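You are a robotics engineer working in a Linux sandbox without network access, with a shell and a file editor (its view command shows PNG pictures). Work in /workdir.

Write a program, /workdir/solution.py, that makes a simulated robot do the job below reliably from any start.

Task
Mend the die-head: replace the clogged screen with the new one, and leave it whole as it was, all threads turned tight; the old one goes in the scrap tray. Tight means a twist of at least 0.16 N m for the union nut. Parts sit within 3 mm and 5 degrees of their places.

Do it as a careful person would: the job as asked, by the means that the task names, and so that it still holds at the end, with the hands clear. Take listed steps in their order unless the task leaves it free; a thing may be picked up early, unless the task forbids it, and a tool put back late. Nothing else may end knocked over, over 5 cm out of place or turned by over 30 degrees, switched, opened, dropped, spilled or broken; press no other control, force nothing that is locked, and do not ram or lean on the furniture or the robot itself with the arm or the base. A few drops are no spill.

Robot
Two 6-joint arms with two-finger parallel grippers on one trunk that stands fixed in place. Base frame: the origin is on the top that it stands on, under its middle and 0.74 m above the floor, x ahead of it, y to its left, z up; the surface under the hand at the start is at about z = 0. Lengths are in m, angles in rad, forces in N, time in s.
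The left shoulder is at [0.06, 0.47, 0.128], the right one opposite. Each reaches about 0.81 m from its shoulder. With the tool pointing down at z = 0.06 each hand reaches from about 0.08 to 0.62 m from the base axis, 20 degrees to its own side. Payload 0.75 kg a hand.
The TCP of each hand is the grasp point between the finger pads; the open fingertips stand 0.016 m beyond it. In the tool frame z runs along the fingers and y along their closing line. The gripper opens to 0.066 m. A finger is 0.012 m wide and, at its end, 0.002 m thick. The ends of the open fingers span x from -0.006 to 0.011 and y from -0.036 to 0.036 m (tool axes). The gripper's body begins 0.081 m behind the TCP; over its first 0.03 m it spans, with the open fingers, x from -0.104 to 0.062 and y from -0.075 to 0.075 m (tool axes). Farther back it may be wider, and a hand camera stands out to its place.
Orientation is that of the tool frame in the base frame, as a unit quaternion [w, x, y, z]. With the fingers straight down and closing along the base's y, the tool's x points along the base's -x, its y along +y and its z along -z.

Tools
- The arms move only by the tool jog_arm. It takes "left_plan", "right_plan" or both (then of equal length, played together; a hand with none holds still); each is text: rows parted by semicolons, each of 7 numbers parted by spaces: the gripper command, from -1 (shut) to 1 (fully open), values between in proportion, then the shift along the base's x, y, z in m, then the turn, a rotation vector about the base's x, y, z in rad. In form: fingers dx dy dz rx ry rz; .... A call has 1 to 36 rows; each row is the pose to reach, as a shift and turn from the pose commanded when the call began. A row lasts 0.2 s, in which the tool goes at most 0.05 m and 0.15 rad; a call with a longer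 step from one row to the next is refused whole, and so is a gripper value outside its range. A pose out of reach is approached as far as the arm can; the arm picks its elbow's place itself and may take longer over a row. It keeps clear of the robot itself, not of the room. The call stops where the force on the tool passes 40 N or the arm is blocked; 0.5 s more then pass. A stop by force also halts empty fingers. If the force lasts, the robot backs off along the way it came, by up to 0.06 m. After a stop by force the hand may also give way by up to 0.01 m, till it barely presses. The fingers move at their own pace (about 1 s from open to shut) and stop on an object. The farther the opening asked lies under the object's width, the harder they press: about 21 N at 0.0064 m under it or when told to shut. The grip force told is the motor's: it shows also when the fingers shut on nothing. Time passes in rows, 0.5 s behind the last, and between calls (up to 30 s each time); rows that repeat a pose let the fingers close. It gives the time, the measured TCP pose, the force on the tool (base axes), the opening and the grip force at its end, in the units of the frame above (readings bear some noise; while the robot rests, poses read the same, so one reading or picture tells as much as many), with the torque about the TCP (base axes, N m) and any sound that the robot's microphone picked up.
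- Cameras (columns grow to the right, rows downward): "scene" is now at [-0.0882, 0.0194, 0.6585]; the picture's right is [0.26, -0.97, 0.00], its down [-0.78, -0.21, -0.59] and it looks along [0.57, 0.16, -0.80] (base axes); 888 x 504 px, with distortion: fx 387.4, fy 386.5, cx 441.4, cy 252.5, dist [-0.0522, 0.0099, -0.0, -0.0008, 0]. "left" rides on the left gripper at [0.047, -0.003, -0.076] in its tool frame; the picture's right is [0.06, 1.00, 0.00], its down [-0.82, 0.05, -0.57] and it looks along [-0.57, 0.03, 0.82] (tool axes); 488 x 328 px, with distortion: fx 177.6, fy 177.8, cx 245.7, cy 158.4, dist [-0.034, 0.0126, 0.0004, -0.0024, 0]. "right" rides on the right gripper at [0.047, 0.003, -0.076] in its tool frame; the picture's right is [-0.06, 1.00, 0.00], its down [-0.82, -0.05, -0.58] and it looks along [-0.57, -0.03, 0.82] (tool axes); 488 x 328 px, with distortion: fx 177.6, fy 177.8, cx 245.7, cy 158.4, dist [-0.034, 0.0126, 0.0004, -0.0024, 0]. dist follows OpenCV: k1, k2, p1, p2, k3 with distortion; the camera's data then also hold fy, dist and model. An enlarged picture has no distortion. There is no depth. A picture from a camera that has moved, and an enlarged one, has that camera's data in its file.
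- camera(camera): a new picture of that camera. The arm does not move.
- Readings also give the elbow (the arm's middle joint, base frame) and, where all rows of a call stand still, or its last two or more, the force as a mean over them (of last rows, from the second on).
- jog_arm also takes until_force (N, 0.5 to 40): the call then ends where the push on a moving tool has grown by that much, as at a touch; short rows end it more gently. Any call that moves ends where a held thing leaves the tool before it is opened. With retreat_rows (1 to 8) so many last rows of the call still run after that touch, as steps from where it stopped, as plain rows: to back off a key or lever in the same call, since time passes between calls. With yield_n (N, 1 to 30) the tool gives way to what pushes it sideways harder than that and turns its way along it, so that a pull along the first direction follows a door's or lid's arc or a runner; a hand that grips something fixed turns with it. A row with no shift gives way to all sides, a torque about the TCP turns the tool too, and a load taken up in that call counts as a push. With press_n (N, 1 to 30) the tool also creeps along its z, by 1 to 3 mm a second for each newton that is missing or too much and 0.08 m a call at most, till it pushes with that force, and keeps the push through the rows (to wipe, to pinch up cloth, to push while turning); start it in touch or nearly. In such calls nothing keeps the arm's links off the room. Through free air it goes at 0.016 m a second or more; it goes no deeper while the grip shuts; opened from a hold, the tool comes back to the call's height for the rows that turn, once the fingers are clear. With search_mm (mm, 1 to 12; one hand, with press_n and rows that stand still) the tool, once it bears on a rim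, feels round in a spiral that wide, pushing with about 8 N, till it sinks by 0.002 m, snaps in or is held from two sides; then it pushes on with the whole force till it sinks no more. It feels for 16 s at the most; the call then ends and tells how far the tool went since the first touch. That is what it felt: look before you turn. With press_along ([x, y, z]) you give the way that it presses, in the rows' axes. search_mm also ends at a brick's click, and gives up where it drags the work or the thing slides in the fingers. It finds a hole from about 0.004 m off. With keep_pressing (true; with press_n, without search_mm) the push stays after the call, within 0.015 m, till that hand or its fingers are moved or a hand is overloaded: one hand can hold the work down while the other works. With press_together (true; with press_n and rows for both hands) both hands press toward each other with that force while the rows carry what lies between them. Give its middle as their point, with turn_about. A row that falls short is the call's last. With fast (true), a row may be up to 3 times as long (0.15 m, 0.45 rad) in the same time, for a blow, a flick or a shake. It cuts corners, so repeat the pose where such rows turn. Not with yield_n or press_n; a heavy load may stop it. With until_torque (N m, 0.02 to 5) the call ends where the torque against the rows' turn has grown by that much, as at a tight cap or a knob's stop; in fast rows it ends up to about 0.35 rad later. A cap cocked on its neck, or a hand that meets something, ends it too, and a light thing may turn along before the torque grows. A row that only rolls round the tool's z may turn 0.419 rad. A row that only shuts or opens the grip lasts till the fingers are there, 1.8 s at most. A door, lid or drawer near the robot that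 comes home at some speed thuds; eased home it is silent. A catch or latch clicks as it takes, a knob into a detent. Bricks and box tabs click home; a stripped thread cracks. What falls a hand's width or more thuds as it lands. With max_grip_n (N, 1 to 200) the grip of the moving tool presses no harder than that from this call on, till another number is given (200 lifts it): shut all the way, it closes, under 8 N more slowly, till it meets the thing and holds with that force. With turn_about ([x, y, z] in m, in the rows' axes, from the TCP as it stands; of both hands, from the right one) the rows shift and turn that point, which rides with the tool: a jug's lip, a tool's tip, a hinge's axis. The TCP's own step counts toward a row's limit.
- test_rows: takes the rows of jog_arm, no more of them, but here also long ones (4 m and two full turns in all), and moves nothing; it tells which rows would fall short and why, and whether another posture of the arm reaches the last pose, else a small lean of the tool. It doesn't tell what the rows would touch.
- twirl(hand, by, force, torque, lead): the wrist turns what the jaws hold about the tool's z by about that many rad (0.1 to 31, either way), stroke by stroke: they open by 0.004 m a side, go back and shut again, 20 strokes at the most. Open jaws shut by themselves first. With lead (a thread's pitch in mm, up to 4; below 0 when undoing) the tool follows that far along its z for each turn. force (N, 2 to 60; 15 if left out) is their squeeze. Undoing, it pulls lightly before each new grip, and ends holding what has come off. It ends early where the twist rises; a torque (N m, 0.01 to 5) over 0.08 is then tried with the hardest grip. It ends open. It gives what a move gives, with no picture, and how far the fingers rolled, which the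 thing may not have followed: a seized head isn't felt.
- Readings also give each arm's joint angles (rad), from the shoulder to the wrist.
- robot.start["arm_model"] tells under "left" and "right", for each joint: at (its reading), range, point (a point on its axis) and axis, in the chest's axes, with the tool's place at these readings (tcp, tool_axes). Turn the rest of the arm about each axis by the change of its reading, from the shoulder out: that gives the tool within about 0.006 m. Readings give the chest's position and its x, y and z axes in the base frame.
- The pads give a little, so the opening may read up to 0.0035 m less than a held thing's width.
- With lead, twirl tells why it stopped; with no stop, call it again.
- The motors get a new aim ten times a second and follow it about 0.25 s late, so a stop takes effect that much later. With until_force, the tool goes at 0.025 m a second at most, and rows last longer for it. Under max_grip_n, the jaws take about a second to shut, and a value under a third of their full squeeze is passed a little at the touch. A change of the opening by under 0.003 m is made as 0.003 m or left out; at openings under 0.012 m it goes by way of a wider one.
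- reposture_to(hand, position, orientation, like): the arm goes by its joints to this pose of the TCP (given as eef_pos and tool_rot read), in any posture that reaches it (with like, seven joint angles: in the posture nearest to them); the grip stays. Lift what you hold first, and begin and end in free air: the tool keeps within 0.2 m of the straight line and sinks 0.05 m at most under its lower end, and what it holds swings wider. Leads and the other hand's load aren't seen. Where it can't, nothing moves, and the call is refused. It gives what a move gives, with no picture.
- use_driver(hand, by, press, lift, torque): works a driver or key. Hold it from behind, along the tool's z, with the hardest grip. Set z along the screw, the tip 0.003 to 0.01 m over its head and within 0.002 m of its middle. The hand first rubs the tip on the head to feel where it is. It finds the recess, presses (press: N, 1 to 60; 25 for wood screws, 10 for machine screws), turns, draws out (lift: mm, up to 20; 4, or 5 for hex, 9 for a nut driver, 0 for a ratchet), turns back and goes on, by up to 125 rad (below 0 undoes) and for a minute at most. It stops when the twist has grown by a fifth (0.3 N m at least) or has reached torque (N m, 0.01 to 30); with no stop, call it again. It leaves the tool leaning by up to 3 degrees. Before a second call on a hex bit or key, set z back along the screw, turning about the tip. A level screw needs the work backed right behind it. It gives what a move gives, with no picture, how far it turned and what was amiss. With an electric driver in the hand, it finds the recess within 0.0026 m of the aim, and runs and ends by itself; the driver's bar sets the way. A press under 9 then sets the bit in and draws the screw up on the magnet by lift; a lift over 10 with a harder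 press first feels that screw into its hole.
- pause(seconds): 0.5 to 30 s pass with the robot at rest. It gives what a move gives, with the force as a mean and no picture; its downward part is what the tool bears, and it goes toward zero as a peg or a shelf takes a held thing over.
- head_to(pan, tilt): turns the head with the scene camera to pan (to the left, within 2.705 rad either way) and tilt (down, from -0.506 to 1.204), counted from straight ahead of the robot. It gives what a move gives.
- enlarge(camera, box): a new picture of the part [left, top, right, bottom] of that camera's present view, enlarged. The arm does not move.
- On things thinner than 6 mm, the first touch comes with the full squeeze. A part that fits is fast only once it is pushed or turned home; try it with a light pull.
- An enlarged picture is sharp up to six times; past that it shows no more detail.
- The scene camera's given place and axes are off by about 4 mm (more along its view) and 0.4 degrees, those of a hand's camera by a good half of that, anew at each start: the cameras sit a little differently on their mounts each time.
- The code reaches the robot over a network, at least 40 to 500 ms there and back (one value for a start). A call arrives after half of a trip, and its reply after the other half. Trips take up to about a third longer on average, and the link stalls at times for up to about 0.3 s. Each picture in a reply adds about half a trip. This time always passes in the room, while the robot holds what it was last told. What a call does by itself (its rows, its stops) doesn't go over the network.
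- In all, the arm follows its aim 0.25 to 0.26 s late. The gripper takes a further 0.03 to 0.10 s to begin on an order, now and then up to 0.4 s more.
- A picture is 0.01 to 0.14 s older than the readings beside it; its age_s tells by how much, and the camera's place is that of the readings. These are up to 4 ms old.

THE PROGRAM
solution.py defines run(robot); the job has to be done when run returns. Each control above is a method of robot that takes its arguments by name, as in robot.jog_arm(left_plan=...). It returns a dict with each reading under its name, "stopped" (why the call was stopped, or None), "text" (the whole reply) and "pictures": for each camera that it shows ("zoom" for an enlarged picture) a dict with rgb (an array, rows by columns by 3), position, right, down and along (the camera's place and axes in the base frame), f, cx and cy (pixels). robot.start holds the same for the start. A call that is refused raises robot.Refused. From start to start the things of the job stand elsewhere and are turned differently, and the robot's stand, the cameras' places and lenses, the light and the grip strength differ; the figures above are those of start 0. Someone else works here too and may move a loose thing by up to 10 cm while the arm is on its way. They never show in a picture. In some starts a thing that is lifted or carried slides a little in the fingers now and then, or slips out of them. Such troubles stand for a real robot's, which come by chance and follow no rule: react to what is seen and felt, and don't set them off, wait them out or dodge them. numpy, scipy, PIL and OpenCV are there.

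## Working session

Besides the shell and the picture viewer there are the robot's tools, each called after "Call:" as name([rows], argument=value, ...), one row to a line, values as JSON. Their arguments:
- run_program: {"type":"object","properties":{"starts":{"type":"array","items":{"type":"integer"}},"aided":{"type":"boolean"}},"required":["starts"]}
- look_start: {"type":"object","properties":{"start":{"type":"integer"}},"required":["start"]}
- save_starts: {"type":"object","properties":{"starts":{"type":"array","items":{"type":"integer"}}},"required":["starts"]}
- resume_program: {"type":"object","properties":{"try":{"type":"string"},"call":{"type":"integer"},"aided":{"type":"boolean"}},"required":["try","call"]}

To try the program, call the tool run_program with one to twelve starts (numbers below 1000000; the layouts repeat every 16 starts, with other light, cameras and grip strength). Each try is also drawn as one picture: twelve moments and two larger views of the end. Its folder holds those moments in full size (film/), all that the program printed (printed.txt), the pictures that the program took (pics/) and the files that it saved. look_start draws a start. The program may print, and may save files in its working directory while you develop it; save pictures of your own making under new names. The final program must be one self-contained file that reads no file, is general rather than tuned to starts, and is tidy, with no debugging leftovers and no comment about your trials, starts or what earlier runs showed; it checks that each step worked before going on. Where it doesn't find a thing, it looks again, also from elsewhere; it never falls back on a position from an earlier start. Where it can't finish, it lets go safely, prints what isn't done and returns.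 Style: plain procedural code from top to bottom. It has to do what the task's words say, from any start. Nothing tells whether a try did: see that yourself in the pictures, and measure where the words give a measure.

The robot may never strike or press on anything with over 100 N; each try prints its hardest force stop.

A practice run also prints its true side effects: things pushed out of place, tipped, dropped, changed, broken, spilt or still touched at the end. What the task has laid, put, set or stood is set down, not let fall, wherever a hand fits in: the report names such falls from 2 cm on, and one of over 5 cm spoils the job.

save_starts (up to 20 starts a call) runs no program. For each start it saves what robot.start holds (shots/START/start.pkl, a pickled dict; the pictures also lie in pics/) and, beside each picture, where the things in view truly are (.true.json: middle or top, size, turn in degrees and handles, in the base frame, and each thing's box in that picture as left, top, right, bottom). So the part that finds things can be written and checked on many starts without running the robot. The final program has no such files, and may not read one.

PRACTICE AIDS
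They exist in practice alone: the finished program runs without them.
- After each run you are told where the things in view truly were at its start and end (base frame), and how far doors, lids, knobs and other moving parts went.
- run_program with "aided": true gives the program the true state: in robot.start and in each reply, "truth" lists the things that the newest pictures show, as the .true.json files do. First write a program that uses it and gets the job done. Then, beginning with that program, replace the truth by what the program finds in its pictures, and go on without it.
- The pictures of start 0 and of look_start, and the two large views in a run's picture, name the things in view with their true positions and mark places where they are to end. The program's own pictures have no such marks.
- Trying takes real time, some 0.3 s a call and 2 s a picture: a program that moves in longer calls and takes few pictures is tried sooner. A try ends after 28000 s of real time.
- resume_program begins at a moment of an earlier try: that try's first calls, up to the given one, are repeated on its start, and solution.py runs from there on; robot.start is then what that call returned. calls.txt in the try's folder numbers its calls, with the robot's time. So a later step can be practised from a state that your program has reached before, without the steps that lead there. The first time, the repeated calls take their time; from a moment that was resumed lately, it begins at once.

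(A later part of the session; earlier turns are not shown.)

Call:
run_program(starts=[136,137,138,139,140,141,142,143,144,145,146,147])

```text
start 136: the program ran to its end; ended at 906 s after 556 calls; force stops 0; side effects: none; picture: runs/048_start136/film.png
truly, at the start (base frame, m): die head stand middle [0.451, 0.244, 0.02], turned 89.0 degrees; new screen middle [0.57, -0.236, 0.015], turned -62.0 degrees; strand die middle [0.451, 0.244, 0.083], turned 89.0 degrees; union nut middle [0.451, 0.244, 0.053], turned 89.0 degrees; scrap tray top [0.515, 0.027, 0.004], turned -104.0 degrees; die head leaflet middle [0.224, 0.069, 0.133], turned 101.0 degrees; scrap tray middle [0.515, 0.027, 0.006], turned -104.0 degrees; spares tray middle [0.532, -0.282, 0.006], turned 113.0 degrees
truly, at the end (base frame, m): die head stand middle [0.451, 0.244, 0.02], turned 89.0 degrees; strand die middle [0.452, 0.244, 0.083], turned 90.0 degrees; union nut middle [0.451, 0.244, 0.053], turned -31.0 degrees; clogged screen middle [0.466, 0.079, 0.015], turned 75.0 degrees; scrap tray top [0.515, 0.027, 0.004], turned -104.0 degrees; spares tray middle [0.532, -0.282, 0.006], turned 113.0 degrees
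Mishap: the new screen is not where it was
The new screen is in, the union nut is tight, and the clogged screen is in the scrap tray.

start 137: the program ran to its end; ended at 932 s after 601 calls; force stops 0; side effects: none; picture: runs/048_start137/film.png
truly, at the start (base frame, m): die head stand middle [0.422, 0.257, 0.02], turned 86.0 degrees; new screen middle [0.512, -0.3, 0.015], turned -87.0 degrees; strand die middle [0.422, 0.257, 0.083], turned 86.0 degrees; union nut middle [0.422, 0.257, 0.053], turned 86.0 degrees; scrap tray top [0.496, 0.015, 0.004], turned 159.0 degrees; die head leaflet middle [0.208, 0.015, 0.133], turned 89.0 degrees; scrap tray middle [0.496, 0.015, 0.006], turned 159.0 degrees; spares tray middle [0.535, -0.273, 0.006], turned 81.0 degrees
truly, at the end (base frame, m): die head stand middle [0.423, 0.257, 0.02], turned 86.0 degrees; strand die middle [0.423, 0.256, 0.083], turned 88.0 degrees; union nut middle [0.423, 0.257, 0.053], turned -68.0 degrees; clogged screen middle [0.464, 0.045, 0.015], turned 73.0 degrees; scrap tray top [0.496, 0.015, 0.004], turned 159.0 degrees; spares tray middle [0.535, -0.273, 0.006], turned 81.0 degrees
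Mishap: the new screen has slipped from the hand
Mishap: the new screen has slipped from the hand
The new screen is in, the union nut is tight, and the clogged screen is in the scrap tray.

start 138: the program ran to its end; ended at 900 s after 499 calls; force stops 0; side effects: none; picture: runs/048_start138/film.png
truly, at the start (base frame, m): die head stand middle [0.416, 0.205, 0.02], turned 113.0 degrees; new screen middle [0.417, -0.283, 0.015], turned 3.0 degrees; strand die middle [0.416, 0.205, 0.083], turned 113.0 degrees; union nut middle [0.416, 0.205, 0.053], turned 113.0 degrees; scrap tray top [0.528, -0.019, 0.004], turned 68.0 degrees; die head leaflet middle [0.158, -0.061, 0.133], turned 90.0 degrees; scrap tray middle [0.528, -0.019, 0.006], turned 68.0 degrees; spares tray middle [0.471, -0.306, 0.006], turned 99.0 degrees
truly, at the end (base frame, m): die head stand middle [0.416, 0.205, 0.02], turned 113.0 degrees; strand die middle [0.415, 0.206, 0.083], turned 114.0 degrees; union nut middle [0.416, 0.205, 0.053], turned -35.0 degrees; clogged screen middle [0.499, 0.033, 0.015], turned 105.0 degrees; scrap tray top [0.528, -0.019, 0.004], turned 68.0 degrees; spares tray middle [0.471, -0.305, 0.006], turned 99.0 degrees
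The new screen is in, the union nut is tight, and the clogged screen is in the scrap tray.

start 139: the program ran to its end; ended at 943 s after 535 calls; force stops 0; side effects: none; picture: runs/048_start139/film.png
truly, at the start (base frame, m): die head stand middle [0.468, 0.244, 0.02], turned 125.0 degrees; new screen middle [0.572, -0.274, 0.015], turned 111.0 degrees; strand die middle [0.468, 0.244, 0.083], turned 125.0 degrees; union nut middle [0.468, 0.244, 0.053], turned 125.0 degrees; scrap tray top [0.493, -0.012, 0.004], turned 165.0 degrees; die head leaflet middle [0.191, 0.014, 0.133], turned 92.0 degrees; scrap tray middle [0.493, -0.012, 0.006], turned 165.0 degrees
truly, at the end (base frame, m): die head stand middle [0.468, 0.244, 0.02], turned 125.0 degrees; strand die middle [0.468, 0.244, 0.083], turned 125.0 degrees; union nut middle [0.468, 0.244, 0.053], turned -31.0 degrees; clogged screen middle [0.476, 0.023, 0.015], turned 108.0 degrees; scrap tray top [0.493, -0.012, 0.004], turned 165.0 degrees
The new screen is in, the union nut is tight, and the clogged screen is in the scrap tray.

start 140: the program ran to its end; ended at 769 s after 490 calls; force stops 0; side effects: none; picture: runs/048_start140/film.png
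truly, at the start (base frame, m): die head stand middle [0.494, 0.258, 0.02], turned 122.0 degrees; new screen middle [0.445, -0.255, 0.015], turned 20.0 degrees; strand die middle [0.494, 0.258, 0.083], turned 122.0 degrees; union nut middle [0.494, 0.258, 0.053], turned 122.0 degrees; scrap tray top [0.515, -0.002, 0.004], turned -149.0 degrees; die head leaflet middle [0.217, -0.044, 0.133], turned 100.0 degrees; scrap tray middle [0.515, -0.002, 0.006], turned -149.0 degrees; spares tray middle [0.528, -0.263, 0.006], turned 109.0 degrees
truly, at the end (base frame, m): die head stand middle [0.494, 0.258, 0.02], turned 122.0 degrees; strand die middle [0.493, 0.258, 0.083], turned 122.0 degrees; union nut middle [0.494, 0.258, 0.053], turned 147.0 degrees; clogged screen middle [0.484, 0.031, 0.015], turned 102.0 degrees; scrap tray top [0.515, -0.002, 0.004], turned -149.0 degrees; spares tray middle [0.528, -0.263, 0.006], turned 109.0 degrees
The new screen is in, the union nut is tight, and the clogged screen is in the scrap tray.

start 141: the program ran to its end; ended at 1002 s after 585 calls; force stops 0; side effects: none; picture: runs/048_start141/film.png
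truly, at the start (base frame, m): die head stand middle [0.067, 0.247, 0.02], turned 90.0 degrees; new screen middle [0.062, -0.144, 0.015], turned -104.0 degrees; strand die middle [0.067, 0.247, 0.083], turned 90.0 degrees; union nut middle [0.067, 0.247, 0.053], turned 90.0 degrees; scrap tray top [0.183, 0.058, 0.004], turned -92.0 degrees
truly, at the end (base frame, m): die head stand middle [0.067, 0.248, 0.02], turned 90.0 degrees; strand die middle [0.067, 0.249, 0.083], turned 178.0 degrees; union nut middle [0.067, 0.248, 0.053], turned -62.0 degrees; clogged screen middle [0.185, 0.06, 0.015], turned 102.0 degrees; scrap tray top [0.183, 0.058, 0.004], turned -92.0 degrees
Mishap: the strand die has slipped from the hand
The new screen is in, the union nut is tight, and the clogged screen is in the scrap tray.

start 142: the program ran to its end; ended at 1076 s after 616 calls; force stops 0; side effects: none; picture: runs/048_start142/film.png
truly, at the start (base frame, m): die head stand middle [0.48, 0.271, 0.02], turned 93.0 degrees; new screen middle [0.43, -0.204, 0.015], turned 80.0 degrees; strand die middle [0.48, 0.271, 0.083], turned 93.0 degrees; union nut middle [0.48, 0.271, 0.053], turned 93.0 degrees; scrap tray top [0.461, 0.039, 0.004], turned -135.0 degrees; die head leaflet middle [0.198, 0.047, 0.133], turned 88.0 degrees; scrap tray middle [0.461, 0.039, 0.006], turned -135.0 degrees; spares tray middle [0.501, -0.249, 0.006], turned 101.0 degrees
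truly, at the end (base frame, m): die head stand middle [0.48, 0.271, 0.02], turned 93.0 degrees; strand die middle [0.481, 0.271, 0.083], turned 94.0 degrees; union nut middle [0.48, 0.271, 0.053], turned -62.0 degrees; clogged screen middle [0.448, 0.09, 0.015], turned 114.0 degrees; scrap tray top [0.461, 0.039, 0.004], turned -135.0 degrees; spares tray middle [0.501, -0.249, 0.006], turned 101.0 degrees
Mishap: the breaker plate has slipped from the hand
Mishap: the clogged screen has slipped from the hand
The new screen is in, the union nut is tight, and the clogged screen is in the scrap tray.

start 143: the program ran to its end; ended at 812 s after 527 calls; force stops 0; side effects: none; picture: runs/048_start143/film.png
truly, at the start (base frame, m): die head stand middle [0.484, 0.22, 0.02], turned 87.0 degrees; new screen middle [0.422, -0.235, 0.015], turned -39.0 degrees; strand die middle [0.484, 0.22, 0.083], turned 87.0 degrees; union nut middle [0.484, 0.22, 0.053], turned 87.0 degrees; scrap tray top [0.485, -0.002, 0.004], turned -125.0 degrees; die head leaflet middle [0.187, -0.004, 0.133], turned 92.0 degrees; scrap tray middle [0.485, -0.002, 0.006], turned -125.0 degrees; spares tray middle [0.483, -0.286, 0.006], turned 82.0 degrees
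truly, at the end (base frame, m): die head stand middle [0.484, 0.22, 0.02], turned 87.0 degrees; strand die middle [0.484, 0.221, 0.083], turned 89.0 degrees; union nut middle [0.484, 0.22, 0.053], turned -67.0 degrees; clogged screen middle [0.437, 0.032, 0.015], turned 69.0 degrees; scrap tray top [0.485, -0.002, 0.004], turned -125.0 degrees; spares tray middle [0.483, -0.286, 0.006], turned 82.0 degrees
The new screen is in, the union nut is tight, and the clogged screen is in the scrap tray.

start 144: the program ran to its end; ended at 763 s after 505 calls; force stops 0; side effects: none; picture: runs/048_start144/film.png
truly, at the start (base frame, m): die head stand middle [0.522, 0.29, 0.02], turned 82.0 degrees; new screen middle [0.583, -0.303, 0.015], turned -24.0 degrees; strand die middle [0.522, 0.29, 0.083], turned 82.0 degrees; union nut middle [0.522, 0.29, 0.053], turned 82.0 degrees; scrap tray top [0.53, -0.018, 0.004], turned -139.0 degrees; die head leaflet middle [0.197, 0.076, 0.133], turned 96.0 degrees; scrap tray middle [0.53, -0.018, 0.006], turned -139.0 degrees
truly, at the end (base frame, m): die head stand middle [0.523, 0.29, 0.02], turned 82.0 degrees; strand die middle [0.523, 0.289, 0.083], turned 82.0 degrees; union nut middle [0.523, 0.29, 0.053], turned -75.0 degrees; clogged screen middle [0.512, 0.025, 0.015], turned 58.0 degrees; scrap tray top [0.53, -0.018, 0.004], turned -139.0 degrees; spares tray middle [0.579, -0.27, 0.006], turned 85.0 degrees
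The new screen is in, the union nut is tight, and the clogged screen is in the scrap tray.

start 145: the program ran to its end; ended at 740 s after 510 calls; force stops 0; side effects: none; picture: runs/048_start145/film.png
truly, at the start (base frame, m): die head stand middle [0.497, 0.202, 0.02], turned 69.0 degrees; new screen middle [0.608, -0.293, 0.015], turned -160.0 degrees; strand die middle [0.497, 0.202, 0.083], turned 69.0 degrees; union nut middle [0.497, 0.202, 0.053], turned 69.0 degrees; scrap tray top [0.577, -0.031, 0.004], turned 70.0 degrees; die head leaflet middle [0.203, 0.026, 0.133], turned 99.0 degrees; scrap tray middle [0.577, -0.031, 0.006], turned 70.0 degrees; spares tray middle [0.54, -0.261, 0.006], turned 104.0 degrees
truly, at the end (base frame, m): die head stand middle [0.497, 0.202, 0.02], turned 69.0 degrees; strand die middle [0.497, 0.201, 0.083], turned 70.0 degrees; union nut middle [0.497, 0.202, 0.053], turned -84.0 degrees; clogged screen middle [0.536, 0.026, 0.015], turned 57.0 degrees; scrap tray top [0.577, -0.031, 0.004], turned 70.0 degrees; spares tray middle [0.54, -0.261, 0.006], turned 104.0 degrees
The new screen is in, the union nut is tight, and the clogged screen is in the scrap tray.

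start 146: the program ran to its end; ended at 1005 s after 545 calls; force stops 0; side effects: none; picture: runs/048_start146/film.png
truly, at the start (base frame, m): die head stand middle [0.44, 0.249, 0.02], turned 49.0 degrees; new screen middle [0.438, -0.222, 0.015], turned 7.0 degrees; strand die middle [0.44, 0.249, 0.083], turned 49.0 degrees; union nut middle [0.44, 0.249, 0.053], turned 49.0 degrees; scrap tray top [0.477, 0.007, 0.004], turned -131.0 degrees; die head leaflet middle [0.191, 0.109, 0.133], turned 93.0 degrees; spares tray middle [0.489, -0.246, 0.006], turned 96.0 degrees; scrap tray middle [0.477, 0.007, 0.006], turned -131.0 degrees
truly, at the end (base frame, m): die head stand middle [0.44, 0.249, 0.02], turned 49.0 degrees; strand die middle [0.44, 0.249, 0.083], turned 47.0 degrees; union nut middle [0.44, 0.249, 0.053], turned -105.0 degrees; clogged screen middle [0.459, 0.073, 0.015], turned 34.0 degrees; scrap tray top [0.477, 0.007, 0.004], turned -131.0 degrees; spares tray middle [0.489, -0.246, 0.006], turned 96.0 degrees
The new screen is in, the union nut is tight, and the clogged screen is in the scrap tray.

start 147: the program ran to its end; ended at 1350 s after 702 calls; force stops 0; side effects: none; picture: runs/048_start147/film.png
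truly, at the start (base frame, m): die head stand middle [0.537, 0.226, 0.02], turned 112.0 degrees; new screen middle [0.627, -0.277, 0.015], turned -18.0 degrees; strand die middle [0.537, 0.226, 0.083], turned 112.0 degrees; union nut middle [0.537, 0.226, 0.053], turned 112.0 degrees; scrap tray top [0.568, 0.01, 0.004], turned -74.0 degrees; die head leaflet middle [0.201, 0.08, 0.133], turned 82.0 degrees; scrap tray middle [0.568, 0.01, 0.006], turned -74.0 degrees; spares tray middle [0.548, -0.233, 0.006], turned 96.0 degrees
truly, at the end (base frame, m): die head stand middle [0.537, 0.226, 0.02], turned 112.0 degrees; strand die middle [0.537, 0.227, 0.083], turned 114.0 degrees; union nut middle [0.537, 0.226, 0.053], turned 132.0 degrees; clogged screen middle [0.596, 0.062, 0.015], turned 157.0 degrees; scrap tray top [0.568, 0.01, 0.004], turned -74.0 degrees; spares tray middle [0.548, -0.233, 0.006], turned 96.0 degrees
Mishap: the clogged screen has slipped from the hand
The new screen is in, the union nut is tight, and the clogged screen is in the scrap tray.
```

```bash
cd /workdir; ls runs/048_start136; tail -32 runs/048_start136/calls.txt | cut -c1-170; echo; for r in 047_start55 047_start67; do grep -e turned -e NUT runs/$r/notes.txt | tail -9 | cut -c1-120; echo; done
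```

```text
calls.txt
film
film.png
pics
printed.txt
solution.py
525 868.3 s jog_arm
526 870.0 s jog_arm
527 870.2 s enlarge
528 871.9 s jog_arm
529 873.0 s jog_arm
530 874.0 s jog_arm
531 875.1 s jog_arm
532 876.2 s jog_arm
533 877.3 s jog_arm
534 878.3 s jog_arm
535 879.4 s jog_arm
536 880.5 s jog_arm
537 881.6 s jog_arm
538 882.6 s jog_arm
539 883.7 s jog_arm
540 884.8 s jog_arm
541 886.1 s jog_arm
542 887.0 s jog_arm
543 887.9 s jog_arm
544 888.7 s jog_arm
545 889.6 s jog_arm
546 890.4 s jog_arm
547 891.3 s jog_arm
548 892.2 s jog_arm
549 893.6 s jog_arm
550 893.8 s enlarge
551 895.5 s jog_arm
552 898.2 s jog_arm
553 903.5 s jog_arm
554 904.6 s head_to
555 904.8 s camera
556 905.4 s enlarge

[749] turned 0.20 [-0.09, 0.34, 0.15] [10.4, -4.2, -0.5] 0.0541
[750] turned 0.20 [-0.04, -0.28, 0.21] [8.3, -3.7, 0.1] 0.0541
[751] turned 0.20 [0.1, 0.26, 0.33] [10.5, -3.9, -0.8] 0.0541
[752] turned 0.05 [-0.09, -0.25, 0.32] [6.9, -2.9, 0.9] 0.0541
[753] turned 0.05 [-0.02, -0.15, 0.42] [8.1, -3.3, 0.4] 0.0541
[754] turned 0.05 [-0.03, -0.31, 0.4] [7.4, -2.7, 0.0] 0.0541
[755] turned 0.05 [-0.04, 0.5, 0.46] [12.2, -4.5, -0.2] 0.0541
[756] turned 0.05 [-0.17, -0.2, 0.4] [1.8, -1.1, -0.3] 0.0541
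[759] NUT 22.33 [ 3.9  0.1 17.5]

[827] turned 0.20 [0.0, 0.59, 0.24] [16.4, -8.6, 0.8] 0.054
[828] turned 0.20 [-0.08, 0.35, 0.35] [11.3, -5.6, -2.3] 0.054
[829] turned 0.05 [-0.14, 0.04, 0.36] [-2.1, 2.1, -8.2] 0.054
[830] turned 0.05 [-0.06, 0.24, 0.35] [4.9, -2.7, -5.4] 0.054
[831] turned 0.05 [-0.11, 0.33, 0.44] [-1.4, 1.4, -7.1] 0.054
[832] turned 0.05 [-0.07, 0.26, 0.42] [-2.2, 0.6, -7.5] 0.054
[833] turned 0.05 [0.25, 0.46, 0.44] [13.1, -7.1, 0.2] 0.054
[834] turned 0.05 [-0.06, 0.31, 0.43] [3.0, -1.6, -5.3] 0.054
[837] NUT 22.41 [ 5.4 -0.1 13.4]
```

View /workdir/runs/048_start136/film.png

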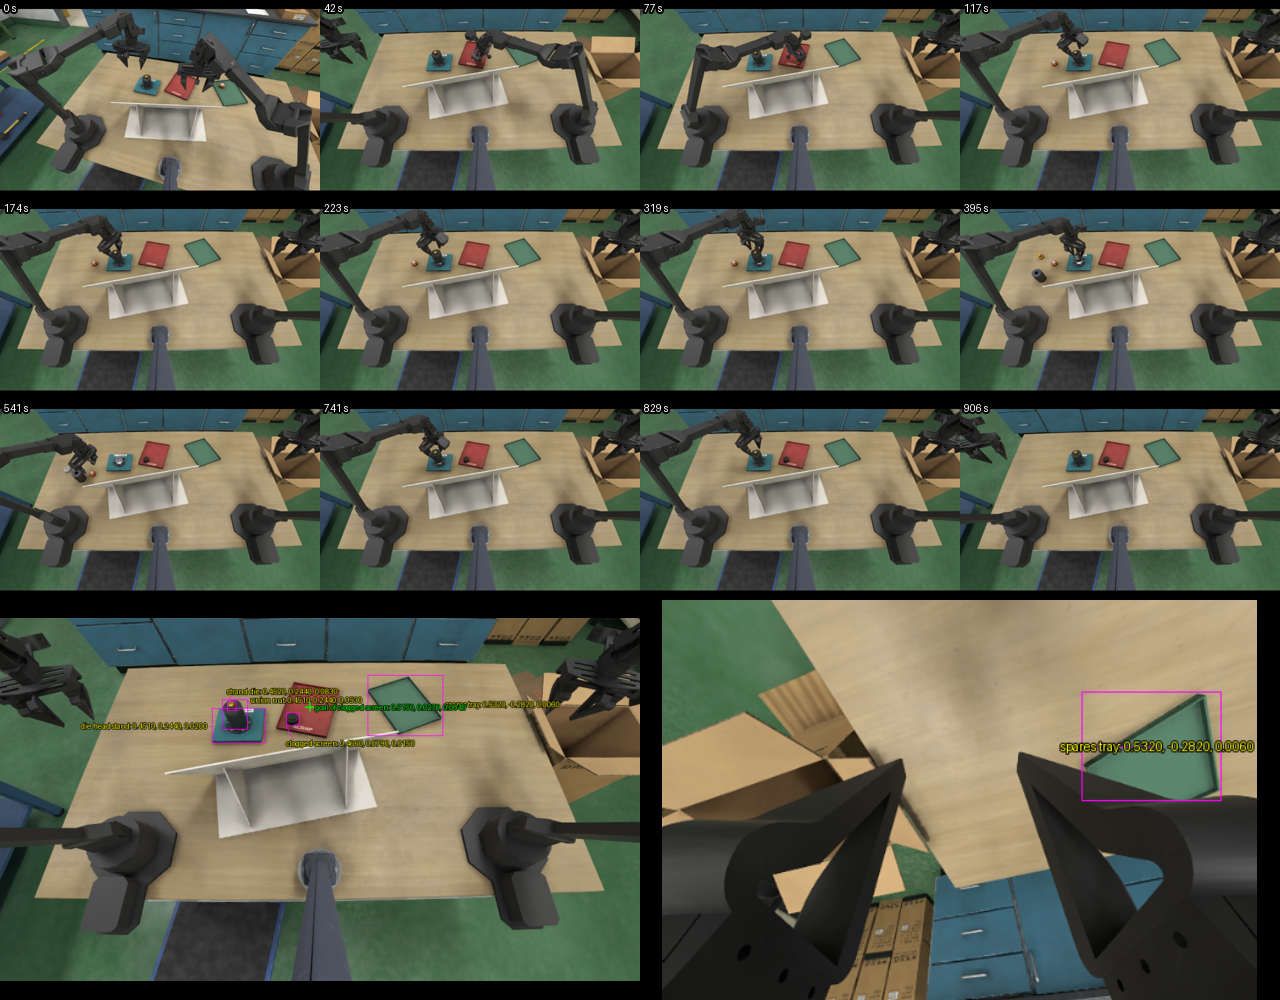

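```bash
cd /workdir && cmp solution.py runs/048_start147/solution.py && echo same; grep -n -i -E "truth|pickle|open\(|imwrite|dbg|# DEV|trial|start [0-9]|np\.load" solution.py; grep -n -E "^(import|from) |print\(" solution.py; for r in 047_start55 047_start67; do grep "turned 3.20" runs/$r/notes.txt | tail -3 | cut -c1-60; done; cat runs/048_*/printed.txt | sort | uniq -c
```

```text
same
8:from functools import partial
9:from itertools import product
10:from types import SimpleNamespace
12:import cv2
13:import numpy as np
14:from scipy.spatial.distance import cdist
15:from scipy.spatial.transform import Rotation
1740:            print(f"Mishap: {mishap}")
1745:    print(f"Stopped, because {trouble}. Not done:", *(step.__doc__ for step in steps))
1750:            print(f"Mishap while letting go: {mishap}")
1761:    print("The new screen is in, the union nut is tight, and the clogged screen is in the scrap tray.")
[711] turned 3.20 [-0.11, -0.08, 0.19] [10.1, -4.4, 0.4] 0.0
[719] turned 3.20 [0.18, 0.36, 0.13] [11.2, -5.0, 0.8] 0.054
[727] turned 3.20 [0.2, 0.43, 0.14] [13.6, -6.5, -0.2] 0.054
[785] turned 3.20 [0.26, 0.46, 0.16] [14.0, -6.3, 1.1] 0.054
[798] turned 3.20 [-0.16, -0.1, 0.17] [11.8, -5.4, -2.3] 0.0
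[808] turned 3.20 [0.13, -0.15, 0.19] [14.0, -7.4, -0.9] 0.0
      1 Mishap: the breaker plate has slipped from the hand
      2 Mishap: the clogged screen has slipped from the hand
      2 Mishap: the new screen has slipped from the hand
      1 Mishap: the new screen is not where it was
      1 Mishap: the strand die has slipped from the hand
     12 The new screen is in, the union nut is tight, and the clogged screen is in the scrap tray.
```

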